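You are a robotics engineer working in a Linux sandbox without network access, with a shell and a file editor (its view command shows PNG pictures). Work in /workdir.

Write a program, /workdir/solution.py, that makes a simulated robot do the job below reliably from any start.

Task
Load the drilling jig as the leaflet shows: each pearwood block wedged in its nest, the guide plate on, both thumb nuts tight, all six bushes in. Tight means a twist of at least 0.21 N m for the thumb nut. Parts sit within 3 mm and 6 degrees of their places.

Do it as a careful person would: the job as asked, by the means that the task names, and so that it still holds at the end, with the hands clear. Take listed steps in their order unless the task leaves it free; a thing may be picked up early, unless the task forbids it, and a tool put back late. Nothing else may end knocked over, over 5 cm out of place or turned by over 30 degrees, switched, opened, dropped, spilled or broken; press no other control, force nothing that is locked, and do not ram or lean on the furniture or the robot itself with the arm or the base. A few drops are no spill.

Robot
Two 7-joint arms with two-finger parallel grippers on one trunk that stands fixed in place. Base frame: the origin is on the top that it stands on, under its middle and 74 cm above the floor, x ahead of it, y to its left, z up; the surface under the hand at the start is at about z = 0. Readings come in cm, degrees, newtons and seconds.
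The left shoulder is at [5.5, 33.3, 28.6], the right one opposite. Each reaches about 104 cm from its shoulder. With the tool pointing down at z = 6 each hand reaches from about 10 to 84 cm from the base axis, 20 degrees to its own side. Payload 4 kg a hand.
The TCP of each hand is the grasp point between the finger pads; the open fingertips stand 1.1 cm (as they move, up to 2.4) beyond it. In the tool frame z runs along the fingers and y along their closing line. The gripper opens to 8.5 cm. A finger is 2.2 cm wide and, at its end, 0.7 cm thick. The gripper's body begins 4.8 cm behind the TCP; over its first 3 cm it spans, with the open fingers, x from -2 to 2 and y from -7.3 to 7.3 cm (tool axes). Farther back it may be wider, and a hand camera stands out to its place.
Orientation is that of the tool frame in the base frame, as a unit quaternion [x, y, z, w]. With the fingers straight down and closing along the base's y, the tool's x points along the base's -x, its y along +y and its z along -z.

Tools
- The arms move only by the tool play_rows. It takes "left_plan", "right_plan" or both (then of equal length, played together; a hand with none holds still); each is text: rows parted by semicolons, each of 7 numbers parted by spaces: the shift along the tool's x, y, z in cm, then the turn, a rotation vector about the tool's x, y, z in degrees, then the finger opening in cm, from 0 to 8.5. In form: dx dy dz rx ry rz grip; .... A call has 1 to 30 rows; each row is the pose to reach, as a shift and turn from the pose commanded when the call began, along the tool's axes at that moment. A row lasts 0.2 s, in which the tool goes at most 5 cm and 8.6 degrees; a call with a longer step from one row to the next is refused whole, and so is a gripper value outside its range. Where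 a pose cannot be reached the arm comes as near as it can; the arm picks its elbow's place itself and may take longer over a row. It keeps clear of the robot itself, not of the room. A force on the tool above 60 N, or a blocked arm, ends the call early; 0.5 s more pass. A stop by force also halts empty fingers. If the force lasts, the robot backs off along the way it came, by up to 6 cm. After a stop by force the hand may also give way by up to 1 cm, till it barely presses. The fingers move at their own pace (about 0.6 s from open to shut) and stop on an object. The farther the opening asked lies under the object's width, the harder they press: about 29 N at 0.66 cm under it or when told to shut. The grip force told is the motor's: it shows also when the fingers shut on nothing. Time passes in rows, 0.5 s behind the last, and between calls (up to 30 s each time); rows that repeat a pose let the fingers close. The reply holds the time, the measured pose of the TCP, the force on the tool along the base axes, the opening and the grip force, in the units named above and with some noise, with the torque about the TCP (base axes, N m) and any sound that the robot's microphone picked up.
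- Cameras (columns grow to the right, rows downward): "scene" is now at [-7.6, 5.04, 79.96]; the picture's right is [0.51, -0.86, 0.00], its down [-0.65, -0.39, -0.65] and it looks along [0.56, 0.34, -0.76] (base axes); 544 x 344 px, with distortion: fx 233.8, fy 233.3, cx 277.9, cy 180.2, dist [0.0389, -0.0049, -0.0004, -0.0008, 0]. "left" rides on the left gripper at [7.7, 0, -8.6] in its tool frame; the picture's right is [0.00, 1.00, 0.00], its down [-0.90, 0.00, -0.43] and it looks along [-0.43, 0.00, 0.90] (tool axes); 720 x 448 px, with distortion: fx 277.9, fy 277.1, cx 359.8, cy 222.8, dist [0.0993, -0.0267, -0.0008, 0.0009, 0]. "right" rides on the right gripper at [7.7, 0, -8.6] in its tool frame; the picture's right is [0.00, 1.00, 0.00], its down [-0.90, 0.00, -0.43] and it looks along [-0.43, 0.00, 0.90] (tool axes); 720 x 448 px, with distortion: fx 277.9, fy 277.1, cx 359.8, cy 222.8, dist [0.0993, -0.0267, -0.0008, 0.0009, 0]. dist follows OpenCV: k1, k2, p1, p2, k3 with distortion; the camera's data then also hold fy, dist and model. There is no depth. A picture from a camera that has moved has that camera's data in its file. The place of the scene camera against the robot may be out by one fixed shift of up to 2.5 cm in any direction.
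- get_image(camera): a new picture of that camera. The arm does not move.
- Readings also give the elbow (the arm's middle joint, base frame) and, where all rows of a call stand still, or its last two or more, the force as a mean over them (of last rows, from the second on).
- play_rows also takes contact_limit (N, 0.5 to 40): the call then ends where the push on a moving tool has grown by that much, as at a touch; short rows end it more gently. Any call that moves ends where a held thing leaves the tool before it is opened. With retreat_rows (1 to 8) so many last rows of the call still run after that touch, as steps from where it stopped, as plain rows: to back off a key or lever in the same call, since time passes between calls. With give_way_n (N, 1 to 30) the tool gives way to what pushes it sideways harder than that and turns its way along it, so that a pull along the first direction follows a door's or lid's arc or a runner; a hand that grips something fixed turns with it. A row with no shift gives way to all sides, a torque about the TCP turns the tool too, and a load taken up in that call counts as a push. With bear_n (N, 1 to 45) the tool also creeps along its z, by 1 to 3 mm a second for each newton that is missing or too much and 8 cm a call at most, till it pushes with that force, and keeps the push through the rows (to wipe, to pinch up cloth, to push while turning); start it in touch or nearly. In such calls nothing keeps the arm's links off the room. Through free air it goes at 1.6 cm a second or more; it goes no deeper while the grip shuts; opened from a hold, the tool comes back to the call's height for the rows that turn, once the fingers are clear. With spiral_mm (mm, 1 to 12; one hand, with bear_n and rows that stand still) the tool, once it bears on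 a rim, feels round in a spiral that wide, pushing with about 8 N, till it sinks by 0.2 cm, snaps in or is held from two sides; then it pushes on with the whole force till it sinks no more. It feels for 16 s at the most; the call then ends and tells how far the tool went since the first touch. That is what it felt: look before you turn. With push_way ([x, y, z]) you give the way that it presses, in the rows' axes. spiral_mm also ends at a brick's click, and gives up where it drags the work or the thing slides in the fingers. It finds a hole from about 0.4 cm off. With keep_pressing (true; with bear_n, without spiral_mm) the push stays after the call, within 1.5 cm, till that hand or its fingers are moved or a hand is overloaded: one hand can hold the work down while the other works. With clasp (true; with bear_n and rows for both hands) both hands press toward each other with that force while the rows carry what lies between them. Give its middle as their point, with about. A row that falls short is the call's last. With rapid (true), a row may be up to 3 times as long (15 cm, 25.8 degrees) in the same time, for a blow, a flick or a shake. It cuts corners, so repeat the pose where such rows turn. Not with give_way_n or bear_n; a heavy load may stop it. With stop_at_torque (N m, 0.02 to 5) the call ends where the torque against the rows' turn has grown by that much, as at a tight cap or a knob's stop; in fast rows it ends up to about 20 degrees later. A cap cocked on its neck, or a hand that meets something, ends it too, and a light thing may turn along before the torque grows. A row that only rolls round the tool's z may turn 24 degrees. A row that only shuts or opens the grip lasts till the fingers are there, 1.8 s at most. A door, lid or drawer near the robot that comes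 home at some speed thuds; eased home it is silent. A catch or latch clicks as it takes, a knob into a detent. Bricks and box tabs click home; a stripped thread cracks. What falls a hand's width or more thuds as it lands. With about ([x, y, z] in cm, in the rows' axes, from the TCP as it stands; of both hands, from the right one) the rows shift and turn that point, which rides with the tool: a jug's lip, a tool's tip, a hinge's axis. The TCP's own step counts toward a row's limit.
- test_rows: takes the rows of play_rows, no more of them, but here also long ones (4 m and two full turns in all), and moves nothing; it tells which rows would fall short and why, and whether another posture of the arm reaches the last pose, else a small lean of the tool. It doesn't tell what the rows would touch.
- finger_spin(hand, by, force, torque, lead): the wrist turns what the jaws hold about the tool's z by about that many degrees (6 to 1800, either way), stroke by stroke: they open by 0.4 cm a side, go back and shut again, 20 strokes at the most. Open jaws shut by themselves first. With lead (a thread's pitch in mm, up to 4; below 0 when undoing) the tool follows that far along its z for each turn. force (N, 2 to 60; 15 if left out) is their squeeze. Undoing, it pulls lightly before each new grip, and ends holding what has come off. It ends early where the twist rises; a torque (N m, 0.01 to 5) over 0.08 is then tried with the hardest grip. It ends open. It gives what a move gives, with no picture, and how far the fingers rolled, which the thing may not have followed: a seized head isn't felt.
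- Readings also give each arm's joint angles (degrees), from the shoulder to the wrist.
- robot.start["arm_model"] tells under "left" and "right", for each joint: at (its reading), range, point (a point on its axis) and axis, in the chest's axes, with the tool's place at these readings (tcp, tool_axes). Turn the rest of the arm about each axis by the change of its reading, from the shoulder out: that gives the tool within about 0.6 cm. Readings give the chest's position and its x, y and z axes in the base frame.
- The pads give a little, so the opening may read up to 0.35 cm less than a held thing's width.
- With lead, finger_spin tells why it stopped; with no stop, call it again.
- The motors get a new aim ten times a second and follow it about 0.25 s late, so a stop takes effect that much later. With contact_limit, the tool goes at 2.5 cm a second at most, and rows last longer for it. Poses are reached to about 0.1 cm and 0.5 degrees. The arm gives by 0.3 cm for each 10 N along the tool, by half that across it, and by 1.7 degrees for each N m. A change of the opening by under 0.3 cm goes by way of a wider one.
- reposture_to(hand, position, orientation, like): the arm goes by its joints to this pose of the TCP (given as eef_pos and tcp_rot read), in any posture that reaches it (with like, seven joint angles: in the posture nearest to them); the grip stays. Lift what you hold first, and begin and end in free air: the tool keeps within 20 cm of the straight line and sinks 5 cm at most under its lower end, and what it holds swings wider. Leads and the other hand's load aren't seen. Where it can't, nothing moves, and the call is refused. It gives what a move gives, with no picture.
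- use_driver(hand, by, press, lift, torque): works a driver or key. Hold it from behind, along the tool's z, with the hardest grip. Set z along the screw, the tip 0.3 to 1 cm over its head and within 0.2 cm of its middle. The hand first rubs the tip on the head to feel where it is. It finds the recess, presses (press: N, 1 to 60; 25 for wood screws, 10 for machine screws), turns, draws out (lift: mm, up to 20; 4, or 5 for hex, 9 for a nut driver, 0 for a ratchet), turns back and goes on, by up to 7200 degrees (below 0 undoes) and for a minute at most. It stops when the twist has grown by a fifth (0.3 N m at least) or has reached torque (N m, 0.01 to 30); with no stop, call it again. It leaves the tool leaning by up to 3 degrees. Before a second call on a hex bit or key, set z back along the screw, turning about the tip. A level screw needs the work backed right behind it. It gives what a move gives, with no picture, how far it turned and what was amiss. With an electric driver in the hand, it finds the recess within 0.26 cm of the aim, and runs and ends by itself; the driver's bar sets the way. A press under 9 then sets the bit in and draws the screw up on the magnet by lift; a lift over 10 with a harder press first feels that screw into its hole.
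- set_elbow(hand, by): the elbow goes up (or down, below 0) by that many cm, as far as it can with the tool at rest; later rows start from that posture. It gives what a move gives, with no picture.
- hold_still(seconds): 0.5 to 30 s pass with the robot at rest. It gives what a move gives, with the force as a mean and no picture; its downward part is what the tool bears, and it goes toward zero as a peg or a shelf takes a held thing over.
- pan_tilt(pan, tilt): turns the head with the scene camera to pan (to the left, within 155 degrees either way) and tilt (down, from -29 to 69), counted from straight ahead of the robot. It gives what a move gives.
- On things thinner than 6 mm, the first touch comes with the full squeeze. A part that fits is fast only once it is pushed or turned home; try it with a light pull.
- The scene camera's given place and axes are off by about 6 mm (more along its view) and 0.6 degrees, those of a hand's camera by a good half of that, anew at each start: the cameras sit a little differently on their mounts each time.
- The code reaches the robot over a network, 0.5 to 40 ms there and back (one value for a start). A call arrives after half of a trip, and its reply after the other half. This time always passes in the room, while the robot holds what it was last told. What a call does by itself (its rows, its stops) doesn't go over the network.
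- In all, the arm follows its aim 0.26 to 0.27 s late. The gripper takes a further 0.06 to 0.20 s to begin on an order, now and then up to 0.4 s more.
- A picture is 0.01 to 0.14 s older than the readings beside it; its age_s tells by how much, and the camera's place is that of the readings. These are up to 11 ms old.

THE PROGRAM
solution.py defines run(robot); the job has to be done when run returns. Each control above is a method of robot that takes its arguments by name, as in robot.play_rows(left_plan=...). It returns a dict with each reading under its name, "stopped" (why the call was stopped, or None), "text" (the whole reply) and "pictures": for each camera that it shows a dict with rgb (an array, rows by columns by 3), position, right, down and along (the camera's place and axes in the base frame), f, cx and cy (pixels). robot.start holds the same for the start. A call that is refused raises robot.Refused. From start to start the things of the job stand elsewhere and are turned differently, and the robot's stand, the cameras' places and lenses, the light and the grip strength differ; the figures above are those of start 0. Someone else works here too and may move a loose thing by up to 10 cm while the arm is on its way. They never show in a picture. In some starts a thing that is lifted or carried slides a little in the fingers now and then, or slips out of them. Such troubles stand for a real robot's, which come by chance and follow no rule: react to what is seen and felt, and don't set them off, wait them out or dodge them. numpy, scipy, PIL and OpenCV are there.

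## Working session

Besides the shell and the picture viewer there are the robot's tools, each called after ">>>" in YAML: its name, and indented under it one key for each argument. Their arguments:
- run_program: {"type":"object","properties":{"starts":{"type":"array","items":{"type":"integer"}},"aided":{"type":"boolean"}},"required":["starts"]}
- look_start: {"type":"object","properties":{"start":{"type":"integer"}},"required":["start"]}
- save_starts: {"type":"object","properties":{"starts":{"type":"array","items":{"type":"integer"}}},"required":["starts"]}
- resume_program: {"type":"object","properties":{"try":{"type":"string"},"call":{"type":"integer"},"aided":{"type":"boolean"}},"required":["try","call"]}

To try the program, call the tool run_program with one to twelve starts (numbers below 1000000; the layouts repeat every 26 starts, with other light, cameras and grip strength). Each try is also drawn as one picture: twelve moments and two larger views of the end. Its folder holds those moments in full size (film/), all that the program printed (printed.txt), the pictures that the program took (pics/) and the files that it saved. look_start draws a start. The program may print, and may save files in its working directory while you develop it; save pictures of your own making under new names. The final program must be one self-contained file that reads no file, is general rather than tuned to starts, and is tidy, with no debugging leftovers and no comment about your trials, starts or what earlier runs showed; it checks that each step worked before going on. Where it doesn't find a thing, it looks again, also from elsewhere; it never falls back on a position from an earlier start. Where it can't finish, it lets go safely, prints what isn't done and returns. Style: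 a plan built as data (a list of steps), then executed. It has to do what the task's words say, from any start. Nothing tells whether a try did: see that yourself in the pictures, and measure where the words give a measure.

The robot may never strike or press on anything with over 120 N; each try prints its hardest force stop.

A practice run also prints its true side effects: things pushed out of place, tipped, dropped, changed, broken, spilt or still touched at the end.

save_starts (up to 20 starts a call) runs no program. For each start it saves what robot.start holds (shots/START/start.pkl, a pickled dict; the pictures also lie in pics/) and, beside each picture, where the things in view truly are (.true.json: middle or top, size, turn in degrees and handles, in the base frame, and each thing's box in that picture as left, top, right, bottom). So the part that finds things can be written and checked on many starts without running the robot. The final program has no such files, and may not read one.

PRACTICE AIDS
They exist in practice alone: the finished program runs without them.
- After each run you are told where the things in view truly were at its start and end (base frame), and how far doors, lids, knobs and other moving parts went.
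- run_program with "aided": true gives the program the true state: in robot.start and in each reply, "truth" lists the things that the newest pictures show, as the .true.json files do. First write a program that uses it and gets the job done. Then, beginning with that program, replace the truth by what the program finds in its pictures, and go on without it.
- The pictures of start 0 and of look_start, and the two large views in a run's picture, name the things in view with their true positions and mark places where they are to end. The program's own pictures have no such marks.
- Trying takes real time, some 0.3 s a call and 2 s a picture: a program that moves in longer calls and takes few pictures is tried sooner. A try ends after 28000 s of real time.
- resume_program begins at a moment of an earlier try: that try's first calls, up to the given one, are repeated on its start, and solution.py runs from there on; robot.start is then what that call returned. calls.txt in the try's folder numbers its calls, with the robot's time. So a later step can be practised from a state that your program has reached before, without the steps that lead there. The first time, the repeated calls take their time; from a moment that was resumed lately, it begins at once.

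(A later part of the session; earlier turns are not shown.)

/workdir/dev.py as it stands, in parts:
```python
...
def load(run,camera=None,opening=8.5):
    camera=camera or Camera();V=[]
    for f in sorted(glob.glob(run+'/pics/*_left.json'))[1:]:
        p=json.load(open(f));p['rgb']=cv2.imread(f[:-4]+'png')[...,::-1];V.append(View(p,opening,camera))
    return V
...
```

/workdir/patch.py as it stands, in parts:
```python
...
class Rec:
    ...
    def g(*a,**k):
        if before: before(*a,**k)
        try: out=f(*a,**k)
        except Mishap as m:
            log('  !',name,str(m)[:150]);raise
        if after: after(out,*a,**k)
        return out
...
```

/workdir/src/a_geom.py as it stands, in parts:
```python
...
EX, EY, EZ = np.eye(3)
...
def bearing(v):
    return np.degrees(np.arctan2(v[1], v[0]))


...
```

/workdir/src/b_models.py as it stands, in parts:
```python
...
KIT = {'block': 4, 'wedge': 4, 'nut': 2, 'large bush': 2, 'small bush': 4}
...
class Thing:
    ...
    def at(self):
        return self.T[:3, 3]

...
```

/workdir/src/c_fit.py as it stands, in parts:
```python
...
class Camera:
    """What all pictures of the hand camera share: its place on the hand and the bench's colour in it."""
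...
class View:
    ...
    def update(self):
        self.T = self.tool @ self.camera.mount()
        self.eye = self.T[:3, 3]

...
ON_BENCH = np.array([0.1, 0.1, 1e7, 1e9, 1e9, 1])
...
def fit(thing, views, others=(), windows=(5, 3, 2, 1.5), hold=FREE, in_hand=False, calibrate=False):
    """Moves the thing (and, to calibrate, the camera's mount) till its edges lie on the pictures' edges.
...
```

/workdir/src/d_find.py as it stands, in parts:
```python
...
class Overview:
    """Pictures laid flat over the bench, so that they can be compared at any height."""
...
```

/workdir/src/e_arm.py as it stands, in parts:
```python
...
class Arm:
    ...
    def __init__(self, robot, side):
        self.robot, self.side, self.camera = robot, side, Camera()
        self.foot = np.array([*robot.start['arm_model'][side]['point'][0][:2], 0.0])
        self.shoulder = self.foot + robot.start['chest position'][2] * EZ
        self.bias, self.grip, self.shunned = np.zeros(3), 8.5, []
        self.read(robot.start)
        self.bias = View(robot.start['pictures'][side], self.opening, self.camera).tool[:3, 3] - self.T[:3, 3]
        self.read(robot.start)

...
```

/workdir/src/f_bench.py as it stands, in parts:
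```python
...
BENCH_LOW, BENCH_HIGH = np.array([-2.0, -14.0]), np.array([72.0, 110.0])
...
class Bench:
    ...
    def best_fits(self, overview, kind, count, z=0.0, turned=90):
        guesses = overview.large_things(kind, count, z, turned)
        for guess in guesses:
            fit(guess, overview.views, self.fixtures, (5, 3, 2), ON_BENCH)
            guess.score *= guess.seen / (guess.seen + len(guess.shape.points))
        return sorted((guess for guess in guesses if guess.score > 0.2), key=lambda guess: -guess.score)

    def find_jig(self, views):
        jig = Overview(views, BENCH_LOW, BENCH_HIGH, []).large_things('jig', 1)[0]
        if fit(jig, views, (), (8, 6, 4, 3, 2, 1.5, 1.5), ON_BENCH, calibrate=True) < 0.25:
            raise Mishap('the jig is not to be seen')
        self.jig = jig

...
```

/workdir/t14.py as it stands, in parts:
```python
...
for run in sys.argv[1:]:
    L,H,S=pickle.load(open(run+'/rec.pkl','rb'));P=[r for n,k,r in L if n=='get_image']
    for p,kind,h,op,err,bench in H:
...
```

```bash
cd /workdir; cat src/i_job.py; cat patch.py; cat inject.py; cat lg.py; cat dev.py
```

```text
# ---------------------------------------------------------------- the job

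ROUNDS, MISHAPS = 22, 8    # how often a step is taken up, and how often it may go wrong
NUT_TORQUE = 0.3
THREAD = 0.7    # how far above its place a nut takes the thread
PLAY = 0.35     # blocks and wedges come down this far short of what they are to lie against
GIVE = 0.03     # how far the arm gives for each newton


@dataclass(eq=False)
class Place:
    """Where a part belongs, in the jig's frame, and how it gets there."""
    name: str
    kind: str
    at: tuple
    turns: list          # the ways it may be turned there
    way_in: float        # how far above its place it first meets the jig
    lean: float          # how far the hand may lean as it puts the part in
    fit_in: callable
    against: 'Place' = None

    def poses(self, jig):
        return np.array([jig.T @ pose(R, self.at) for R in self.turns])

    def targets(self, jig):
        return Targets(self.poses(jig), np.zeros(len(self.turns)), self.lean, 0.25,
                       off_axis=0.1 if self.kind == 'nut' else np.inf, across=jig.T[:3, 1] * 0.3 * (self.kind == 'block'))

    def ups(self):
        return list(np.unique(np.round([R[2] for R in self.turns]) + 0.0, axis=0))

    def holds(self, part, jig):
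        poses = self.poses(jig)
        square = angle(part.T[:3, 2], EZ) < 10 if self.kind in ROUND else min(apart(part.T, T)[1] for T in poses) < 5
        return square and np.linalg.norm(part.at - poses[0][:3, 3]) < 0.24


def aside_ups(part):
    """Which way up a part is best set aside."""
    return [part.T[2, :3] if part.kind == 'block' else EZ]


class Job(Hand):
    """Each step returns whether it is done; `attempt` repeats it until it is."""

    def __init__(self, robot, places):
        super().__init__(robot)
        self.robot, self.places, self.upset = robot, places, False

    def attempt(self, name, step, *arguments):
        mishaps = 0
        for n in range(ROUNDS):
            if n % 3 == 0:
                self.arm.shunned.clear()
            try:
                self.empty_hand()
                self.relax()
                if step(self, *arguments):
                    return
            except Mishap as mishap:
                print(f'{name}: {mishap}')
                mishaps, self.upset = mishaps + 1, True
                if mishaps == MISHAPS:
                    break
        raise Failure(f'{name} would not go')

    def park_other_hand(self):
        other = Arm(self.robot, 'right')
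        return not other.move(pose(other.T[:3, :3], other.foot + (26, 0, 35)))

    def survey(self):
        bench, views = self.bench, self.survey_views()
        self.arm.camera.bench = np.median(np.vstack([view.rgb[20:240:8, 20:700:8].reshape(-1, 3) for view in views]), 0)
        bench.find_jig(views)
        bench.take_stock(views)
        close = [view for y in (9, 0, -9) for view in self.look_at(carry(bench.jig.T, (-1, y, 4)), 3, but=bench.jig)]
        fit(bench.jig, close + views[::3], bench.parts, (4, 3, 2, 1.5, 1.5, 1.5), ON_BENCH, calibrate=True)
        for view in views:
            view.update()
        bench.take_stock(views + close[1::3])
        return True

    def empty_hand(self):
        if self.load and self.holding():
            self.put_aside()
        elif self.load and self.arm.opening < 0.3:
            part, self.load = self.load, None
            self.rise()
            self.replace(part)
        elif self.load:
            self.let_go(1.0)

    def examine(self, part):
        """The part as it really lies, and close pictures of it."""
        part.tries += 1
        views = self.inspect(part)
        if not views:
            part = self.replace(part)
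            views = self.inspect(part)
        if not views:
            raise Mishap(f'the {part.kind} cannot be made out')
        return part, views

    def options(self, part, ups, place):
        """Where a part may go, from the best to the worst: its place, the bench with the right side up,
        the bench half way there, and the bench as it lies."""
        now, spots = part.T[2, :3], self.bench.free_spots(part)
        rests = RESTS[part.kind][:2] + RESTS[part.kind][2::3] if part.kind in ROUND else RESTS[part.kind]
        way = [min(angle(rest, up) for up in ups) for rest in [now] + rests]
        groups = [ups, [rest for rest, left in zip(rests, way[1:]) if 0 < left < way[0] - 30],
                  [rest for rest in rests if angle(rest, now) < 50]]
        options = [resting_targets(part, spots, group) for group in groups if group]
        return ([place.targets(self.bench.jig)] if place else []) + options

    def first_grip(self, part, options, least_room, terrain):
        for targets in options:
            grip = self.plan_grip(part, targets, least_room, terrain)
            if grip:
                return grip
        return None

    def take(self, part, views, ups, place=None):
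        """Picks the part up, or else clears a neighbour out of its way; tells whether it is now held for its place."""
        bench, options = self.bench, self.options(part, ups, place)
        terrain = bench.terrain(part)
        for least_room in (0.2, 0.1, 0):
            grip = self.first_grip(part, options, least_room, terrain)
            if grip:
                self.pick_up(part, grip, views)
                if place and place.holds(Thing(part.kind, grip.target), bench.jig):
                    return True
                self.set_down(grip.target)
                return False
            for other in self.neighbours(part):
                aside = resting_targets(other, bench.free_spots(other), RESTS[other.kind][:1] + [other.T[2, :3]])
                if (any(choose_grip(self.arm, bench.terrain(part, other), part, targets, least_room) for targets in options)
                        and choose_grip(self.arm, bench.terrain(other), other, aside, least_room)):
                    return self.set_aside(other)
        raise Mishap(f'there is no room for the fingers round the {part.kind}')

    def neighbours(self, part):
        others = [other for other in self.bench.loose() if other is not part and other.kind != 'plate']
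        gaps = [part.distance(other.skin()).min() for other in others]
        return [others[k] for k in np.argsort(gaps)[:3] if gaps[k] < 8]

    def set_aside(self, part):
        part, views = self.examine(part)
        return self.take(part, views, aside_ups(part))

    def obstructs(self, part):
        """Whether a loose part lies in the way of the work, or where the work would shut it in."""
        bench, skin = self.bench, part.skin()
        loaded = [Thing(place.kind, place.poses(bench.jig)[0]) for place in self.places]
        if any(thing.distance(skin).min() < 0.3 for thing in loaded + bench.loose('plate')):
            return True
        if part.harmless_at is not part.T and bench.jig.distance(skin).min() < 4:
            terrain = bench.terrain(part, *bench.loose('plate'), also=loaded)
            options = self.options(part, aside_ups(part), None)
            if not any(choose_grip(self.arm, terrain, part, targets, 0.3) for targets in options):
                return True
        part.harmless_at = part.T
        return False

    def next_part(self, place):
        """What lies in the way comes first; then the part of the right kind that needs the least turning."""
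        def trouble(part):
            turning = min(angle(part.T[2, :3], up) for up in place.ups())
            return turning - 100 * (part.tries % 5 > 0) + 300 * (part.tries // 5)
        strays = [part for part in self.bench.loose() if part.kind != 'plate' and self.obstructs(part)]
        if strays:
            return max(strays, key=lambda part: (part.kind != place.kind, part.at[2] - part.tries))
        return min(self.bench.loose(place.kind) or [self.search(place.kind, None)], key=trouble)

    def install(self, place):
        if self.upset and place.against:
            self.confirm(place.against)
        self.upset = False
        part = self.next_part(place)
        if part.kind != place.kind:
            return self.set_aside(part)
        part, views = self.examine(part)
        if place.holds(part, self.bench.jig) and (part.tight or part.kind != 'nut'):
            part.place = place
            return True
        if not self.take(part, views, place.ups(), place):
            return False
        place.fit_in(self, self.bring_to(place), place)
        part.place, part.T = place, self.grip.target
        return self.sits(part)

    def bring_to(self, place):
        """Holds the part just above its way in; returns the hand's pose for the part in its place."""
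        hand = self.hold_over(self.grip.target, place.way_in)
        room = self.bench.terrain(self.load).room(hand, [self.grip.width], -0.1)
        if lean_of(hand) > place.lean + 2 or room < 0:
            raise Mishap(f'the {place.kind} has slid in the fingers')
        return hand

    def sink(self, hand, start, degrees=0.4):
        """Lowers the part from that height until it meets something; returns how high the hand then stands."""
        self.arm.settle(raised(hand, start), degrees=degrees)
        self.arm.move(raised(hand, -0.3), 0.25, contact_limit=3)
        self.check_hold()
        return self.arm.T[2, 3] - hand[2, 3]

    def lower(self, hand, start, degrees=0.4):
        """Lowers the part into its place, and feels for the way where it catches."""
        if self.sink(hand, start, degrees) > 0.35:
            self.arm.press(6, spiral_mm=3)
            self.check_hold()
        if self.arm.T[2, 3] > hand[2, 3] + 0.7:
            raise Mishap(f'it stands {self.arm.T[2, 3] - hand[2, 3]:.1f} cm too high')

    def push_home(self, force):
        self.arm.press(force)
        self.check_hold()
        self.arm.move(raised(self.arm.T, GIVE * force - 0.06), 0.3)
        self.let_go()

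    def seat_block(self, hand, place):
        far = self.bench.jig.T[:3, 0]
        self.lower(shifted(hand, -PLAY * far), place.way_in + 0.4)
        self.arm.move(shifted(self.arm.T, (PLAY + 0.5) * far + 0.04 * EZ), 0.1, contact_limit=12)
        self.push_home(6)

    def drive_wedge(self, hand, place):
        """The wedge comes down beside the block, closes up to it, and is driven in along its face."""
        arm, far = self.arm, self.bench.jig.T[:3, 0]
        beside = shifted(hand, -PLAY * far)
        arm.settle(raised(beside, place.way_in + 0.4), 0.08)
        self.go(between(arm.T, raised(beside, NEST_DEPTH + 0.5), 0.3), contact_limit=3)
        self.lower(hand, NEST_DEPTH + 0.4)
        arm.move(shifted(arm.T, 0.6 * far + 0.04 * EZ), 0.1, contact_limit=4)
        self.push_home(22)

    def lay_plate(self, hand, place):
        self.lower(hand, place.way_in + 0.4, degrees=0.2)
        self.push_home(10)

    def push_bush(self, hand, place):
        self.lower(hand, place.way_in + 0.4)
        self.push_home(12)

    def tighten_nut(self, hand, place):
        arm = self.arm
        if self.sink(hand, place.way_in + 0.4) > THREAD + 0.12:
            arm.press(6, spiral_mm=3)
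        else:
            arm.press(5)
        self.check_hold()
        part, self.load = self.load, None
        for _ in range(8):
            tight = arm.spin(720, NUT_LEAD, NUT_TORQUE)
            part.T = self.grip.target
            arm.settle(pose(arm.T[:3, :3], hand[:3, 3]), 0.1, 1)
            if tight:
                break
        part.tight = tight and arm.spin(60, NUT_LEAD, NUT_TORQUE)
        self.relax()
        if not part.tight:
            raise Mishap('the nut does not come tight')

    def shows_in_place(self, part, views):
        others = in_the_way(part.at, views, self.bench.things(part))
        seen = refit(part, views, others)
        return seen.score > SEEN and part.place.holds(seen, self.bench.jig)

    def sits(self, part):
        """Looks whether a part is in its place; if it is not, it counts as loose again."""
        aims = [carry(part.T, y * EY) for y in (-9, 9)] if part.kind == 'plate' else [part.at + 0.5 * EZ]
        views = []
        for twist in (0, 10):
            views += [view for at in aims for view in self.look_at(at, 2, but=part, twist=twist)]
            if self.shows_in_place(part, views):
                return True
        print(f'{part.place.name} is not in its place')
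        part.place, self.upset = None, True
        return False

    def confirm(self, place, views=()):
        """Puts a part right that has been disturbed since it went in."""
        parts = [part for part in self.bench.parts if part.place is place]
        if not any(self.shows_in_place(part, best_views(part.at, views, [])) or self.sits(part) for part in parts):
            self.attempt(place.name, Job.install, place)

    def check(self, places):
        views = [view for y in (9, 0, -9) for view in self.look_at(carry(self.bench.jig.T, (-1.5, y, 6.5)), 2)]
        for place in places:
            self.confirm(place, views)
        return True

    def finish(self):
        """Puts down what the hand may still hold, and lifts it clear."""
        arm = self.arm
        if self.load and self.holding():
            try:
                self.put_aside()
            except Mishap:
                arm.move(raised(arm.T, 2 - arm.T[2, 3]), 0.5, contact_limit=3)
                self.let_go(1.0)
        arm.move(raised(arm.T, max(25 - arm.T[2, 3], 0)))


def list_places():
    """Where the parts belong, in the leaflet's order."""
    cube = Rotation.create_group('O').as_matrix()
    spins = [turn(EZ, yaw) for yaw in range(0, 360, 15)]
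    plate_top = SHOULDER_Z + 1
    blocks, wedges = [], []
    for n, (y, half_width, floor) in enumerate(NESTS, 1):
        on_edge = half_width < 2
        turns = [R for R in cube if abs(R[1 if on_edge else 2, 2]) > 0.5]
        at = (POCKET_X[1] - 2.25, y, floor + (2.25 if on_edge else 1.3))
        blocks.append(Place(f'block {n}', 'block', at, turns, NEST_DEPTH, 26, Job.seat_block))
        at = (POCKET_X[0] + 0.525, y, floor + 2)
        wedges.append(Place(f'wedge {n}', 'wedge', at, spins[::12], BLOCK_TOP - floor, 42, Job.drive_wedge, blocks[-1]))
    plate = Place('guide plate', 'plate', (0, 0, plate_top - 0.5), [R for R in cube if abs(R[0, 0] * R[1, 1]) > 0.5],
                  STUD_TOP - SHOULDER_Z, 26, Job.lay_plate)
    nuts = [Place(f'thumb nut {n}', 'nut', (0, y, plate_top + 0.72), spins, STUD_TOP - plate_top, 3, Job.tighten_nut)
            for n, y in enumerate((STUD_Y, -STUD_Y), 1)]
    bushes = [Place(f'{kind} {n}', kind, (0, y, plate_top), spins, 1.1, 12, Job.push_bush)
              for kind, holes in (('small bush', SMALL_HOLES), ('large bush', LARGE_HOLES)) for n, y in enumerate(holes, 1)]
    return blocks + wedges + [plate] + nuts + bushes


def build_plan(places):
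    """The steps in their order, each as its name, a method of the job and that method's arguments."""
    nested = [place for place in places if place.kind in ('block', 'wedge')]
    on_top = [place for place in places if place not in nested]
    return [('parking the right hand', Job.park_other_hand),
            ('survey', Job.survey),
            *((place.name, Job.install, place) for place in nested),
            ('checking the nests', Job.check, nested),
            *((place.name, Job.install, place) for place in on_top),
            ('last check', Job.check, [place for place in on_top if 'bush' in place.kind])]


def run(robot):
    places = list_places()
    job, plan = Job(robot, places), build_plan(places)
    try:
        while plan:
            job.attempt(*plan[0])
            plan.pop(0)
        print('The jig is loaded.')
    except Failure as failure:
        print(f'Stopped, since {failure}. Not done: ' + ', '.join(step[0] for step in plan))
    finally:
        job.finish()


# ======== development logging ========
import pickle, time, traceback
KIND={'pearwood block':'block','locking wedge':'wedge','small drill bush':'small bush','large drill bush':'large bush','thumb nut':'nut','guide plate':'plate'}
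class Rec:
    def __init__(s,robot): s.r=robot;s.start=robot.start;s.Refused=robot.Refused;s.log=[];s.n=0;s.truth=[];s.clock=0;s.pics=0
    def __getattr__(s,name):
        def call(**kw):
            rep=getattr(s.r,name)(**kw);s.n+=1
            s.clock=rep.get('clock',s.clock)
            if rep.get('truth') is not None and name=='get_image': s.truth=rep['truth']
            if name=='get_image': s.pics+=1
            s.log.append((name,kw,{k:({c:{a:b for a,b in p.items() if a!='rgb'} for c,p in v.items()} if k=='pictures' else v) for k,v in rep.items()}))
            return rep
        return call
REC=None;LOG=[];T0=time.time()
def log(*a): LOG.append('c%d p%d t%.0f r%.0f '%(REC.n,REC.pics,REC.clock,time.time()-T0)+' '.join(str(x) for x in a))
def r2(v,n=2): return np.round(v,n).tolist()
def vs(kind,T):
    l=[t for t in REC.truth if KIND.get(t['name'])==kind]
    if not l: return ''
    t=min(l,key=lambda t:np.linalg.norm(T[:3,3]-t['centre']))
    return 'err %s tilt %.0f/%d'%(r2(T[:3,3]-t['centre']),angle(T[:3,2],EZ),t['tilt'])
def wrap_(cls,name,after,before=None):
    f=getattr(cls,name) if isinstance(cls,type) else cls[name]
    def g(*a,**k):
        if before: before(*a,**k)
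        try: out=f(*a,**k)
        except Mishap as m:
            log('  !',name,str(m)[:150]);raise
        if after: after(out,*a,**k)
        return out
    if isinstance(cls,type): setattr(cls,name,g)
    else: cls[name]=g
G=globals()
wrap_(Job,'survey',lambda o,s:[log('mount',r2(s.arm.camera.error[:3]),r2(np.degrees(s.arm.camera.error[3:])),'jig',r2(s.bench.jig.at),r2(bearing(s.bench.jig.T[:2,0])))]+[log(' ',t.kind,r2(t.at,1),'t%.0f'%angle(t.T[:3,2],EZ),r2(t.score)) for t in s.bench.things()[1:]])
wrap_(Job,'install',None,lambda s,p:log('==',p.name))
wrap_(Hand,'inspect',lambda o,s,p:log('inspect',p.kind,len(o),r2(p.at),r2(p.score),vs(p.kind,p.T)))
wrap_(Hand,'search',lambda o,s,k,n:log('found',r2(o.at)),lambda s,k,n:log('search',k,n))
wrap_(Hand,'pick_up',lambda o,s,p,g,v:log('picked',s.arm.opening),lambda s,p,g,v:log('grip',p.kind,'lean %.0f>%.0f'%(lean_of(p.T@inverse(g.held)),lean_of(g.target@inverse(g.held))),'w',r2(g.width),r2(g.opening),'held',r2(g.held[:3,3]),'to',r2(g.target[:3,3],1)))
_lal=Hand.look_at_load
def lal(s):
    h=s.grip.held;_lal(s)
    log('load',r2((s.grip.held-h)[:3,3]),r2(rotvec(s.grip.held[:3,:3]@h[:3,:3].T),1),vs(s.load.kind,s.load.T))
    HELDS.append((REC.pics,s.load.kind,h,s.arm.opening,s.arm.camera.error.copy(),s.arm.camera.bench))
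Hand.look_at_load=lal;HELDS=[]
wrap_(Arm,'press',lambda o,s,f,**k:(k or s.reply['stopped']) and log('  press',f,k,r2(s.T[:3,3]),s.reply['left_contact_force'],(s.reply['stopped'] or '')[27:90],[l for l in s.reply['text'].split('\n') if 'hear' in l]))
wrap_(Arm,'spin',lambda o,s,*a:log('  spin',o,r2(s.T[:3,3]),s.reply.get('fingers rolled'),[l for l in s.reply['text'].split('\n') if 'stop' in l or 'sound' in l or 'hear' in l]))
wrap_(Arm,'reaches',lambda o,s,p:o or log('  unreachable',r2(p[-1][:3,3],1),r2(s.polar(p[-1]),0),REC.log[-1][2]['text'][:200]))
wrap_(Job,'sink',lambda o,s,h,*a,**k:log('sink',r2((s.arm.T-h)[:3,3])))
wrap_(Hand,'let_go',None,lambda s,*a:log('let go',r2((s.arm.T@s.grip.held-s.grip.target)[:3,3])))
wrap_(Arm,'call',lambda o,s,c,**k:c=='set_elbow' and log('  elbow',s.joints))
wrap_(Job,'check',None,lambda s,p:log('== check'))
wrap_(Place,'holds',lambda o,s,p,j:p.seen and np.linalg.norm(p.at-s.poses(j)[0][:3,3])<1.5 and log('sits',s.name,o,r2(p.score),p.seen,r2(p.at-s.poses(j)[0][:3,3]),'t%.0f'%(angle(p.T[:3,2],EZ) if p.kind in ROUND else min(apart(p.T,T)[1] for T in s.poses(j))),vs(p.kind,p.T)))
wrap_(Hand,'put_aside',None,lambda s:log('put aside'))
wrap_(Hand,'go',None)
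wrap_(Job,'attempt',None)
wrap_(Job,'set_aside',None,lambda s,p:log('aside',p.kind,r2(p.at,1)))
wrap_(Arm,'reposture',lambda o,s,T:log('  reposture',s.joints),lambda s,T:log('  flipped',s.joints))
_run=run
def run(robot):
    global REC
    REC=Rec(robot)
    try: _run(REC)
    except Exception: print(traceback.format_exc()[-900:])
    finally:
        open('log.txt','w').write('\n'.join(LOG)+'\n');pickle.dump((REC.log,HELDS,{k:v for k,v in robot.start.items() if k!='pictures'}),open('rec.pkl','wb'))
        print('calls',REC.n,'pics',REC.pics,'clock %.0f real %.0f'%(REC.clock,time.time()-T0))

import random
_travel=Hand.travel;DROPS=[];RNG=random.Random()
def travel(s,T,opening=None):
    if s.load and RNG.random()<(0.15 if s.load.kind!='plate' else .9 if DROPS.count('plate')<1 else .3) and len(DROPS)<7:
        arm=s.arm;DROPS.append(s.load.kind)
        path=s.route(arm.T,T,s.bench.terrain(s.load),s.body(arm.opening))
        k=RNG.randrange(1,len(path)) if len(path)>1 else 1
        arm.play(path[:k]);w=arm.opening
        a=arm.rows(between(arm.T,path[k-1]))['left_plan'];arm.grip=w+.7
        arm.call('play_rows',**arm.rows([arm.T,arm.T]+between(arm.T,path[min(k,len(path)-1)])[:1]));arm.set_grip(0)
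        log('INJECT drop',s.load.kind,r2((arm.T@s.grip.held)[:3,3],1),'lean %.0f'%lean_of(arm.T));s.check_hold()
    return _travel(s,T,opening)
Hand.travel=travel
MISHAPS=4
_att=Job.attempt
def att(s,name,*a):
    try: _att(s,name,*a)
    except Failure as f:
        print('FAILED',f);log('FAILED',f)
        if not any(w in name for w in('block','wedge','bush','nut')) or sum('FAILED' in l for l in LOG)>1: raise
Job.attempt=att
import sys,re
run=sys.argv[1];a=sys.argv[2] if len(sys.argv)>2 else '';b=sys.argv[3] if len(sys.argv)>3 else None;n=int(sys.argv[4]) if len(sys.argv)>4 else 60
on=False;out=[]
for l in open(f'/workdir/runs/{run}/log.txt'):
    if on and b and re.search(b,l): break
    if re.search(a,l): on=True
    if not on or re.search(r'load \[-?0.0, -?0.0, -?0.0\] \[-?0.0, -?0.0|picked|elbow|pull',l): continue
    m=re.search(r'sits .* False .*? \[(.*?)\]',l)
    if m and max(abs(float(x)) for x in m.group(1).split(','))>1.5: continue
    l=re.sub(r' t\d+ r\d+','',l.rstrip(),count=1).replace(', ',',').replace("stopped in row","row").replace('(left hand): the force on the tool changed by as much as was asked','contact').replace("{'spiral_mm': 3}",'spiral').replace('; the commanded pose now lies on the row\'s line','')
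    out.append(l[:150])
print('\n'.join(out[:n]))
import glob,pickle,sys,time,json
exec(''.join(open(f).read() for f in sorted(glob.glob('/workdir/src/[a-z]_*.py'))))
def draw(view,things,k=2,others=True,in_hand=False,crop=None):
    im=cv2.resize(np.clip(view.rgb,0,255).astype('u1')[...,::-1],None,fx=k,fy=k,interpolation=cv2.INTER_CUBIC)
    for t in things:
        p,_=view.edges(t,[o for o in things if o is not t] if others else [],in_hand)
        for u in view.project(carry(t.T,p)):
            cv2.circle(im,tuple(np.round(((u+.5)*k-.5)*8).astype(int)),8,(0,0,255) if t.kind not in('block','nut') else (0,255,0),-1,cv2.LINE_AA,3)
    if crop is not None:
        c,w=crop;u=((view.project(np.array(c,float))+.5)*k).astype(int);im=cv2.copyMakeBorder(im,w,w,w,w,0);u=np.clip(u,0,view.size*k-1);im=im[u[1]:u[1]+2*w,u[0]:u[0]+2*w]
    return im
def tile(ims,n,name='v/a.png'):
    ims=list(ims)+[np.zeros_like(ims[0])]*(-len(ims)%n)
    cv2.imwrite(name,np.vstack([np.hstack(ims[i:i+n]) for i in range(0,len(ims),n)]))

import os
def load(run,camera=None,opening=8.5):
    camera=camera or Camera();V=[]
    for f in sorted(glob.glob(run+'/pics/*_left.json'))[1:]:
        p=json.load(open(f));p['rgb']=cv2.imread(f[:-4]+'png')[...,::-1];V.append(View(p,opening,camera))
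    return V
def truth(run):
    out=[]
    for l in json.load(open(run+'/truth.json')):
        for t in l or []:
            if not any(t['name']==o['name'] and np.linalg.norm(np.subtract(t['centre'],o['centre']))<.5 for o in out): out.append(t)
    return out
def bgr(v): return np.clip(v.rgb,0,255).astype('u1')[...,::-1]

def pic(run,p,opening=8.5,error=None,bench=None):
    f=sorted(glob.glob(run+'/pics/*_left.json'),key=lambda f:int(os.path.basename(f).split('_')[0]))[p]
    d=json.load(open(f));d['rgb']=cv2.imread(f[:-4]+'png')[...,::-1];c=Camera()
    if error is not None:c.error=error
    if bench is not None:c.bench=bench
    return View(d,opening,c)
```

```bash
cd /workdir; ls runs; ls *.py; cat t9.py | head -30; head -30 runs/017_start15/log.txt | cut -c1-160; ls runs/017_start15; ls runs/017_start15/pics | head -8
```

```text
002_start1
004_start8
005_start8
006_start8
007_start23
008_start23
009_start0
010_start0
010_start1
010_start11
010_start12
010_start13
010_start15
010_start19
010_start2
010_start24
010_start8
011_start8
012_start0
012_start1
012_start2
012_start8
013_start0
013_start12
013_start14
013_start3
014_start3
015_start3
016_start0
016_start1
016_start13
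016_start19
017_start11
017_start15
017_start16
017_start2
017_start21
017_start4
017_start5
017_start8
base.py
dev.py
e1.py
e2.py
e3.py
ex1.py
ex2.py
ex3.py
ex4.py
ex5.py
ex6.py
grid.py
inject.py
lg.py
patch.py
solution.py
sub.py
t1.py
t10.py
t11.py
t12.py
t13.py
t14.py
t15.py
t2.py
t3.py
t4.py
t5.py
t6.py
t7.py
t8.py
t9.py
tab.py
tri0.py
from dev import *
class FA(Arm):
    def __init__(s): s.foot=np.array([6,33,0.]);s.shoulder=s.foot+28.6*EZ;s.shunned=[]
J=Job.__new__(Job);J.arm=FA()
places=J.places=list_places()
for s in sys.argv[1:]:
    F,P,C=pickle.load(open(f'v/bench{s}.pkl','rb'));B=J.bench=Bench(J.arm.foot)
    B.fixtures=[Thing(*f) for f in F];B.parts=[Thing(*p) for p in P];B.clutter=C.astype('f4');B.jig=B.fixtures[1];print('==',s)
    for pl in places:
        part=min(B.loose(pl.kind),key=lambda p:min(angle(p.T[2,:3],u) for u in pl.ups()));t0=time.time()
        T=B.terrain(part);g=None
        for lr in (.2,.1,0):
            for i,t in enumerate(J.options(part,pl.ups(),pl)):
                g=choose_grip(J.arm,T,part,t,lr)
                if g:break
            if g:break
        if g:
            a,b=part.T@inverse(g.held),g.target@inverse(g.held)
            if i or lr<.2 or lean_of(a)>1 or s=='0' or pl.name in ("wedge 1","wedge 4"): print(pl.name,part.at.round(1),'t%.0f'%angle(part.T[:3,2],EZ),'opt',i,lr,'lean %.0f>%.0f'%(lean_of(a),lean_of(b)),'w %.1f %.1f'%(g.width,g.opening),g.held[:3,3].round(2),'face %.0f'%bearing(b[:2,0]),'room',T.room(b,[g.width,g.width+.2],.25),g.target[:3,3].round(1),'%.1fs'%(time.time()-t0))
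        else: print(pl.name,part.at.round(1),'NONE %.1fs'%(time.time()-t0))
        part.place=pl;part.T=pl.poses(B.jig)[0]
c76 p31 t120 r251 mount [-0.15, -0.21, 0.84] [0.13, -0.1, -0.16] jig [33.79, 51.08, -0.0] -0.06
c76 p31 t120 r251   jig [33.8, 51.1, -0.0] t0 0.68
c76 p31 t120 r251   leaflet [52.7, 60.0, 0.0] t0 0.4
c76 p31 t120 r251   leaflet [19.5, 10.0, -0.0] t0 0.25
c76 p31 t120 r251   slot board [26.6, 88.9, -0.0] t0 0.53
c76 p31 t120 r251   stand [22.1, 51.1, 1.7] t0 0.0
c76 p31 t120 r251   plate [22.1, 51.1, 1.7] t0 0.62
c76 p31 t120 r251   block [14.0, 98.7, 1.3] t0 0.72
c76 p31 t120 r251   block [41.9, 58.8, 1.3] t0 0.62
c76 p31 t120 r251   block [35.6, 84.2, 2.3] t90 0.58
c76 p31 t120 r251   block [22.3, 74.1, 2.3] t90 0.51
c76 p31 t120 r251   wedge [11.2, 83.5, 2.0] t0 0.59
c76 p31 t120 r251   wedge [5.6, 63.8, 2.0] t0 0.56
c76 p31 t120 r251   wedge [30.1, 67.2, 2.8] t0 0.5
c76 p31 t120 r251   wedge [32.4, 63.3, 2.8] t0 0.45
c76 p31 t120 r251   nut [39.9, -14.5, 0.7] t90 0.18
c76 p31 t120 r251   nut [29.6, 93.5, 1.2] t99 0.17
c76 p31 t120 r251   large bush [42.9, 39.7, 1.2] t1 0.53
c76 p31 t120 r251   large bush [31.2, 38.6, 1.9] t0 0.3
c76 p31 t120 r251   small bush [14.4, 17.8, 1.1] t0 0.52
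c76 p31 t120 r251   small bush [40.3, 45.4, 1.1] t0 0.47
c76 p31 t120 r251   small bush [26.4, 47.1, 1.1] t0 0.46
c76 p31 t120 r251   small bush [28.8, 61.3, 0.8] t90 0.14
c77 p31 t136 r259   elbow [5.9, 18.7, 30.8, 133.5, -18.0, 31.6, -89.6]
c77 p31 t136 r259 == block 1
c77 p31 t136 r263 aside wedge [32.4, 63.3, 2.8]
c86 p33 t149 r281 inspect wedge 2 [32.37, 63.27, 2.91] 0.55 err [0.07, 0.07, 0.11] tilt 0/0
c88 p33 t149 r282 grip wedge lean 0>0 w 2.4 3.6 held [0.3, -0.0, 2.32] to [34.0, 74.5, 2.0]
c99 p34 t163 r296 picked 2.4
c103 p35 t170 r307 load [0.0, 0.0, 0.0] [0.0, 0.0, 0.0] err [0.03, 0.05, 0.12] tilt 0/1
calls.txt
film
film.png
log.txt
pics
printed.txt
rec.pkl
solution.py
000_left.json
000_left.png
000_right.json
000_right.png
000_scene.json
000_scene.png
006_left.json
006_left.png
```

```bash
cd /workdir; for r in runs/01[5-7]_*; do echo $r; grep -E "leaflet|board|plate \[" $r/log.txt | head -6 | sed -e 's/c[0-9]* p[0-9]* t[0-9]* r[0-9]*  //' | tr '\n' ';' ; echo; done
```

```text
runs/015_start3

runs/016_start0
 leaflet [50.9, -9.1, 0.0] t0 0.34; leaflet [50.8, 59.5, 0.0] t0 0.34; nut board [29.7, 31.0, -0.0] t0 0.72; slot board [26.7, 95.2, -0.0] t0 0.49; plate [22.2, 56.0, 1.7] t0 0.66;
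runs/016_start1
 leaflet [52.8, 47.5, 0.0] t0 0.38; nut board [29.7, 21.1, -0.0] t0 0.66; slot board [26.7, 85.3, 0.0] t0 0.54; plate [22.2, 46.1, 1.7] t0 0.67;
runs/016_start13
 leaflet [49.9, 47.1, 0.0] t0 0.4; nut board [29.5, 21.0, 0.0] t0 0.63; slot board [26.5, 85.3, 0.0] t0 0.55; plate [22.0, 46.1, 1.7] t0 0.62;c553 p112 t761 r1005 search plate [21.98297861 45.97614936  4.20792368];
runs/016_start19
 leaflet [52.0, 44.0, 0.0] t0 0.38; nut board [29.6, 21.0, 0.0] t0 0.69; slot board [26.6, 85.2, 0.0] t0 0.54; plate [22.1, 46.1, 1.7] t0 0.66;
runs/017_start11
 leaflet [50.8, 49.1, 0.0] t0 0.4; nut board [29.6, 30.8, 0.0] t0 0.68; slot board [26.6, 93.7, -0.0] t0 0.49; plate [22.2, 55.9, 1.7] t0 0.62;c532 p106 t697 r884 INJECT drop plate [25.9, 56.3, 10.3] lean 0;c533 p106 t698 r885 search plate [25.91202261 56.31537494 10.26477816];
runs/017_start15
 leaflet [52.7, 60.0, 0.0] t0 0.4; leaflet [19.5, 10.0, -0.0] t0 0.25; slot board [26.6, 88.9, -0.0] t0 0.53; plate [22.1, 51.1, 1.7] t0 0.62;
runs/017_start16
 leaflet [51.3, 51.3, 0.0] t0 0.46; leaflet [50.6, -9.1, -0.0] t0 0.39; nut board [29.4, 30.9, 0.0] t0 0.68; slot board [26.5, 95.1, 0.0] t0 0.44; plate [22.0, 55.9, 1.7] t0 0.62;c562 p110 t758 r945 INJECT drop plate [23.8, 56.4, 10.2] lean 2;
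runs/017_start2
 leaflet [45.4, 52.5, 0.0] t0 0.35; nut board [29.5, 20.9, -0.0] t0 0.62; slot board [26.5, 85.2, 0.0] t0 0.53; plate [22.0, 46.0, 1.7] t0 0.64;c521 p108 t700 r856 INJECT drop plate [24.0, 46.5, 10.1] lean 20;c522 p108 t702 r857 search plate [23.96483829 46.46547811 10.14465349];
runs/017_start21
 leaflet [51.4, 37.7, 0.0] t0 0.31; nut board [29.4, 20.9, 0.0] t0 0.67; slot board [26.4, 85.1, 0.0] t0 0.55; plate [22.0, 45.9, 1.7] t0 0.66;c519 p98 t713 r914 INJECT drop plate [29.6, 46.5, 10.2] lean 20;c520 p98 t714 r915 search plate [29.58231688 46.53485634 10.169085  ];
runs/017_start4
 leaflet [49.2, 43.6, 0.0] t0 0.33; nut board [29.6, 20.9, 0.0] t0 0.65; slot board [26.7, 85.2, 0.0] t0 0.49; plate [22.2, 46.0, 1.7] t0 0.63;c725 p160 t956 r1154 INJECT drop plate [29.8, 46.6, 10.2] lean 10;c726 p160 t958 r1155 search plate [29.8273344  46.6047261  10.17251871];
runs/017_start5
 leaflet [50.9, 40.4, 0.0] t0 0.33; nut board [29.5, 21.0, 0.0] t0 0.59; slot board [26.6, 85.3, 0.0] t0 0.43; plate [22.1, 46.1, 1.7] t0 0.65;c497 p94 t683 r856 INJECT drop plate [33.8, 46.1, 10.3] lean 10;c498 p94 t684 r857 search plate [33.75365401 46.11492007 10.26939718];
runs/017_start8
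 leaflet [51.6, 51.4, 0.0] t0 0.4; nut board [29.5, 21.0, 0.0] t0 0.68; slot board [26.5, 83.9, 0.0] t0 0.53; plate [22.1, 46.1, 1.7] t0 0.66;grep: runs/015_start3/log.txt: No such file or directory
```

```bash
cd /workdir; ls shots | head -40; cat > t16.py <<'E'
from dev import *
class FA(Arm):
    def __init__(s): s.foot=np.array([6,33,0.]);s.shoulder=s.foot+28.6*EZ;s.shunned=[]
def setup(run):
    L,H,S=pickle.load(open(run+'/rec.pkl','rb'))
    cam=Camera();fs=sorted(glob.glob(run+'/pics/*_left.json'),key=lambda f:int(os.path.basename(f).split('_')[0]))[1:32];V=[]
    for f in fs:
        p=json.load(open(f));p['rgb']=cv2.imread(f[:-4]+'png')[...,::-1];V.append(View(p,8.5,cam))
    views,close=V[:22],V[22:]
    b=Bench(np.array([*S['arm_model']['left']['point'][0][:2],0.]))
    cam.bench=np.median(np.vstack([view.rgb[20:240:8, 20:700:8].reshape(-1, 3) for view in views]), 0)
    tr=[]
    for name,kw,rep in [l for l in L if l[0]=='get_image'][:31]:
        for t in rep.get('truth') or []:
            if not any(t['name']==o['name'] and np.linalg.norm(np.subtract(t['centre'],o['centre']))<.5 for o in tr): tr.append(t)
    return b,views,close,tr
if __name__=='__main__':
    run='runs/'+sys.argv[1];b,views,close,tr=setup(run)
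    b.find_jig(views);fit(b.jig, close + views[::3], [], (4, 3, 2, 1.5, 1.5, 1.5), ON_BENCH, calibrate=True)
    for v in views:v.update()
    ov=Overview(views+close[1::3],BENCH_LOW,BENCH_HIGH,KIT);b.fixtures=[b.foot,b.jig]
    for k,t in (('leaflet',30),('nut board',90),('slot board',90)):
        print(k,[(g.at.round(1).tolist(),round(bearing(g.T[:2,0])),round(g.score,2)) for g in b.best_fits(ov,k,8,turned=t)])
    for t in tr: print(t['name'],t['centre'],t.get('size'),t.get('turn'))
    m=ov.at(0.1);cv2.imwrite('v/a.png',np.clip(np.dstack([m[...,0],np.hypot(m[...,1],m[...,2])*2,m[...,0]*0])*255,0,255).astype('u1')[::-1,::-1].repeat(2,0).repeat(2,1))
E
python3 t16.py 017_start15
```

```text
0
1
10
11
12
13
14
15
16
17
18
19
2
20
21
22
23
24
25
26
27
3
4
5
6
7
8
9
leaflet [([52.7, 60.0, 0.0], 1, 0.4), ([50.7, -14.0, 0.0], -1, 0.24), ([19.5, 10.1, -0.0], 0, 0.24), ([52.8, 57.3, 0.0], 1, 0.22)]
nut board [([29.5, 26.0, -0.0], 0, 0.68), ([38.8, -6.9, -0.0], -90, 0.33), ([32.9, 40.5, -0.0], -91, 0.27), ([25.6, -6.5, -0.0], -88, 0.23), ([38.8, -4.4, -0.0], -90, 0.23)]
slot board [([26.6, 88.9, 0.0], 0, 0.53), ([26.6, 90.3, -0.0], 0, 0.46), ([34.7, 26.9, 0.0], 0, 0.42), ([32.1, 57.2, -0.0], 90, 0.39), ([32.1, 45.0, -0.0], 89, 0.38), ([38.0, -1.8, -0.0], 90, 0.37), ([38.0, -4.5, 0.0], 89, 0.32), ([26.2, -1.1, -0.0], 2, 0.29)]
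pearwood block [35.6, 84.1, 2.3] [4.5, 4.5, 2.6] None
locking wedge [5.6, 63.7, 2.0] [2.4, 1.0, 4.0] None
pearwood block [41.8, 58.8, 1.3] [4.5, 4.5, 2.6] None
locking wedge [11.2, 83.4, 2.0] [2.4, 1.0, 4.0] None
pearwood block [14.0, 98.6, 1.3] [4.5, 4.5, 2.6] None
pearwood block [22.3, 74.0, 2.3] [4.5, 4.5, 2.6] None
guide plate [22.1, 51.0, 1.7] [31.6, 3.8, 1.0] None
small drill bush [14.4, 17.8, 1.1] [1.6, 1.6, 2.2] None
small drill bush [26.4, 47.0, 1.1] [1.6, 1.6, 2.2] None
small drill bush [24.9, 18.5, 0.8] [1.6, 1.6, 2.2] None
small drill bush [40.2, 45.3, 1.1] [1.6, 1.6, 2.2] None
large drill bush [31.1, 38.5, 1.9] [3.0, 2.9, 2.2] None
large drill bush [42.9, 39.6, 1.1] [3.0, 2.9, 2.2] None
thumb nut [36.7, 28.5, 3.0] [2.8, 2.8, 1.5] None
thumb nut [28.6, 24.8, 2.6] [2.8, 2.8, 1.5] None
holly pipe stem [30.9, -36.5, 0.5] [4.5, 3.4, 2.2] None
locking wedge [30.1, 67.1, 2.8] [2.4, 1.0, 4.0] None
locking wedge [32.3, 63.2, 2.8] [2.4, 1.0, 4.0] None
holly pipe bowl [33.5, 14.5, 1.8] [4.5, 3.4, 3.5] None
purpleheart pipe bowl [24.5, 14.5, 1.8] [4.5, 3.4, 3.5] None
```

View /workdir/v/a.png

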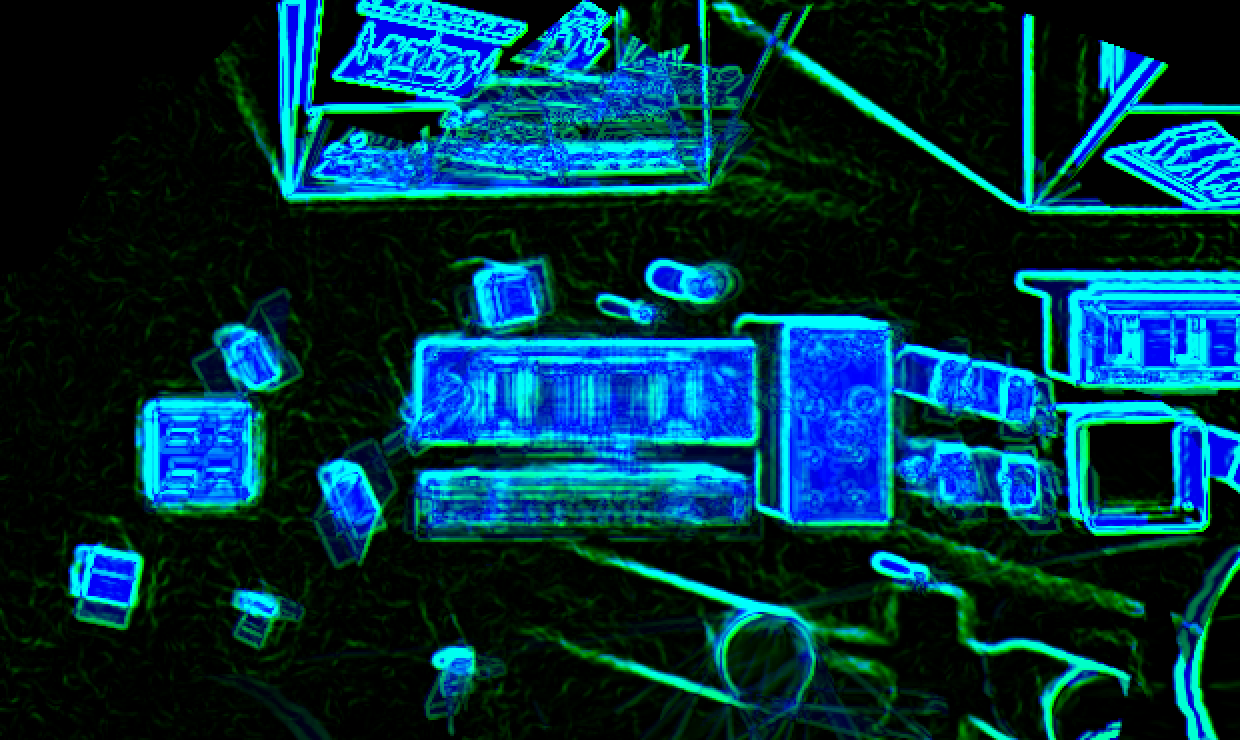

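```bash
cd /workdir; cat runs/017_start15/printed.txt | head -30; grep -n "unreachable" runs/017_start15/log.txt | head -3 | cut -c1-330; cat t13.py; python3 - <<'E'
import pickle
L,H,S=pickle.load(open('/workdir/runs/017_start15/rec.pkl','rb'))
print(S['arm_model']['left']['range'])
prev=None
for i,(n,kw,r) in enumerate(L):
    j=r.get('left_joint angles')
    if j and (prev is None or abs(j[0]-prev[0])>45) and i>76: print(i,n,r['left_eef_pos'],j,r['left_elbow']);prev=j
E
```

```text
block 1: a small bush is nowhere to be seen
block 1: a place cannot be seen from two sides
block 1: a place cannot be seen from two sides
block 1: a place cannot be seen from two sides
FAILED block 1 would not go
block 2: a place cannot be seen from two sides
block 2: a place cannot be seen from two sides
block 2: a place cannot be seen from two sides
block 2: a place cannot be seen from two sides
FAILED block 2 would not go
Stopped, since block 2 would not go. Not done: block 2, block 3, block 4, wedge 1, wedge 2, wedge 3, wedge 4, checking the nests, guide plate, thumb nut 1, thumb nut 2, small bush 1, small bush 2, small bush 3, small bush 4, large bush 1, large bush 2, last check
calls 454 pics 101 clock 528 real 782
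54:c350 p101 t518 r710   unreachable [22.3, 74.1, 20.5] [68.0, 44.0, 21.0, 0.0, 0.0, -63.0] left hand would fall short: row 12, 13, 14, 15, 16, 17 (row 12: joint 1 at its end (1 is at the shoulder); short by 2.9 cm and 4.0 degrees; another posture of the arm reaches the last pose)
55:c351 p101 t518 r710   unreachable [22.3, 74.1, 20.5] [68.0, 44.0, 21.0, 0.0, 0.0, -83.0] left hand would fall short: row 12, 13, 14, 15, 16, 17, 18 (row 12: joint 1 at its end (1 is at the shoulder); short by 1.2 cm and 1.0 degrees; another posture of the arm reaches the last pose)
56:c352 p101 t518 r711   unreachable [22.3, 74.1, 20.5] [68.0, 44.0, 21.0, 0.0, 0.0, -43.0] left hand would fall short: row 12, 13, 14, 15, 16, 17, 18 (row 12: joint 1 at its end (1 is at the shoulder); short by 1.1 cm and 2.0 degrees; another posture of the arm reaches the last pose)
from dev import *
L,H,S=pickle.load(open(sys.argv[1]+'/rec.pkl','rb'))
a,b=int(sys.argv[2]),int(sys.argv[3])
for i,(n,kw,r) in enumerate(L):
    if a<=i+1<=b:
        if n=='test_rows': print(i+1,r['text'][:420])
        elif 'left_eef_pos' in r: print(i+1,n,r['left_eef_pos'],r['left_joint angles'],r['left_elbow'],(r['stopped'] or '')[:60])
[[-175.0, 175.0], [-126.0, 126.0], [-175.0, 175.0], [2.0, 145.0], [-175.0, 175.0], [-117.0, 117.0], [-175.0, 175.0]]
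78 play_rows [32.14, 63.16, 10.79] [-18.9, 32.8, 43.4, 113.1, -31.1, 46.4, -106.3] [27.55, 41.4, 63.64]
123 play_rows [30.53, 39.52, 7.27] [-71.0, 45.2, -7.7, 134.4, -50.9, 46.3, 175.0] [15.39, 61.54, 58.26]
147 play_rows [28.7, 61.14, 11.05] [-19.1, 28.9, 44.6, 119.5, -29.9, 43.6, -105.6] [25.25, 40.85, 65.22]
167 play_rows [28.61, 61.21, 10.66] [-69.9, 26.7, -24.4, 118.7, 17.6, 37.6, 95.6] [12.02, 51.05, 66.12]
220 play_rows [28.6, 49.58, 13.5] [-12.4, 8.4, 27.4, 138.4, -9.7, 26.4, -129.0] [12.3, 35.22, 70.28]
226 play_rows [21.96, 59.52, 9.48] [-80.4, 24.2, -27.2, 128.3, 21.0, 31.5, 48.5] [8.18, 49.9, 67.38]
250 play_rows [24.24, 55.74, 9.65] [-29.4, 17.2, 27.2, 139.7, -26.4, 19.0, -112.2] [16.74, 39.93, 68.61]
252 play_rows [12.68, 94.62, 18.94] [-83.6, 35.5, 0.6, 81.9, -0.6, 44.4, 0.8] [8.15, 57.39, 62.83]
274 play_rows [31.02, 25.93, 29.64] [-36.3, -11.6, -41.4, 115.8, -8.9, 68.3, 13.9] [-1.57, 28.42, 69.59]
287 play_rows [20.75, 43.18, 27.0] [-99.3, 42.1, -106.5, 115.2, 24.3, 93.5, 26.3] [0.11, 60.22, 60.2]
295 play_rows [20.49, 22.63, 26.72] [-36.9, 12.1, -81.7, 115.6, 8.0, 82.6, -93.9] [12.04, 38.75, 69.87]
312 play_rows [33.66, 65.19, 12.5] [-93.0, 61.1, -84.1, 104.5, 62.8, 77.7, 33.9] [3.22, 69.37, 49.48]
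348 set_elbow [33.81, 36.84, 21.62] [-142.4, -6.6, -125.6, 120.6, -6.5, 55.8, 72.3] [9.31, 28.65, 70.29]
```

```bash
cd /workdir; python3 t13.py runs/017_start15 268 350 | grep -v get_image | cut -c1-130 | awk 'NR%2==1'
```

```text
269 play_rows [26.44, 49.04, 16.94] [-54.9, 2.7, -17.1, 134.1, 1.4, 38.0, -1.2] [6.85, 34.51, 70.57] 
272 play_rows [31.27, 38.33, 25.74] [-47.0, -7.0, -30.1, 121.9, -4.7, 59.7, 7.5] [1.57, 29.05, 70.45] 
275 play_rows [31.02, 25.93, 29.64] [-36.3, -11.6, -41.4, 115.8, -8.9, 68.3, 13.9] [-1.57, 28.42, 69.59] 
278 play_rows [21.67, 17.26, 17.63] [-10.0, 14.8, -64.2, 127.5, 14.7, 55.1, -18.7] [15.92, 35.77, 69.52] 
281 play_rows [16.1, 18.09, 18.37] [-3.8, 36.8, -86.4, 125.4, 27.3, 73.5, 34.2] [30.61, 35.83, 62.45] 
284 play_rows [16.35, 18.04, 26.52] [-13.2, 32.2, -98.2, 115.4, 20.0, 87.9, 39.7] [27.13, 39.33, 64.61] 
287 play_rows [23.62, 30.1, 26.79] [-57.6, 37.1, -102.9, 115.6, 22.3, 90.6, 33.6] [18.35, 54.58, 62.83] 
289 play_rows [20.68, 43.27, 17.02] [-91.7, 48.2, -93.5, 126.9, 35.1, 78.5, 21.1] [3.72, 64.3, 57.03] 
293 play_rows [22.59, 38.86, 17.04] [-66.7, 20.2, -58.5, 127.2, 14.5, 63.2, -102.2] [10.6, 46.24, 68.12] 
296 play_rows [20.49, 22.63, 26.72] [-36.9, 12.1, -81.7, 115.6, 8.0, 82.6, -93.9] [12.04, 38.75, 69.87] 
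299 play_rows [20.79, 22.43, 29.95] [-44.4, 8.0, -86.2, 110.9, 5.5, 88.4, -89.2] [8.89, 37.62, 70.07] 
301 play_rows [37.04, 11.22, 29.95] [-34.5, 29.6, -100.2, 108.3, 40.2, 67.5, -41.8] [21.87, 45.37, 65.65] 
304 play_rows [49.57, 18.71, 18.94] [-32.5, 37.1, -75.6, 116.1, 63.6, 46.9, -58.3] [26.59, 47.35, 62.63] 
307 play_rows [46.22, 32.9, 22.01] [-58.1, 34.6, -86.0, 114.9, 50.1, 57.1, -49.5] [17.48, 53.2, 63.58] 
310 play_rows [45.58, 47.42, 18.02] [-71.5, 37.9, -77.6, 116.1, 56.6, 52.5, -53.5] [13.01, 57.54, 62.28] 
313 play_rows [33.66, 65.19, 12.5] [-93.0, 61.1, -84.1, 104.5, 62.8, 77.7, 33.9] [3.22, 69.37, 49.48] 
316 play_rows [33.99, 64.93, 12.31] [-78.8, 36.9, -45.0, 105.2, 32.8, 51.5, -120.8] [10.02, 57.84, 62.44] 
319 play_rows [33.84, 64.98, 12.5] [-77.2, 35.5, -42.0, 105.3, 30.2, 50.7, -128.0] [10.81, 56.71, 63.07] 
322 play_rows [33.74, 65.09, 12.38] [-89.1, 48.5, -67.1, 104.3, 50.0, 63.8, -45.4] [5.67, 64.21, 57.06] 
325 play_rows [33.74, 64.99, 12.45] [-93.1, 62.7, -86.0, 105.1, 64.4, 79.2, 42.3] [3.06, 70.22, 48.44] 
328 play_rows [33.83, 65.19, 20.4] [-94.3, 56.5, -92.1, 98.1, 56.6, 86.8, 47.2] [2.16, 67.7, 52.2] 
331 every row is in reach
333 play_rows [33.71, 36.71, 29.65] [-111.0, 3.4, -104.0, 109.5, 3.7, 71.4, -92.2] [3.95, 34.56, 70.71] 
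336 every row is in reach
338 play_rows [33.69, 36.73, 21.58] [-121.3, -16.0, -96.1, 120.6, -18.6, 59.1, -93.1] [11.33, 21.68, 68.88] 
341 play_rows [33.9, 36.81, 21.55] [-132.3, -9.7, -112.6, 120.2, -10.9, 56.8, -42.4] [9.98, 26.39, 69.93] 
344 every row is in reach
346 play_rows [33.82, 36.66, 29.29] [-113.8, 2.2, -105.2, 110.0, 2.2, 70.7, 60.0] [4.62, 33.51, 70.88] 
349 set_elbow [33.81, 36.84, 21.62] [-142.4, -6.6, -125.6, 120.6, -6.5, 55.8, 72.3] [9.31, 28.65, 70.29] 
```

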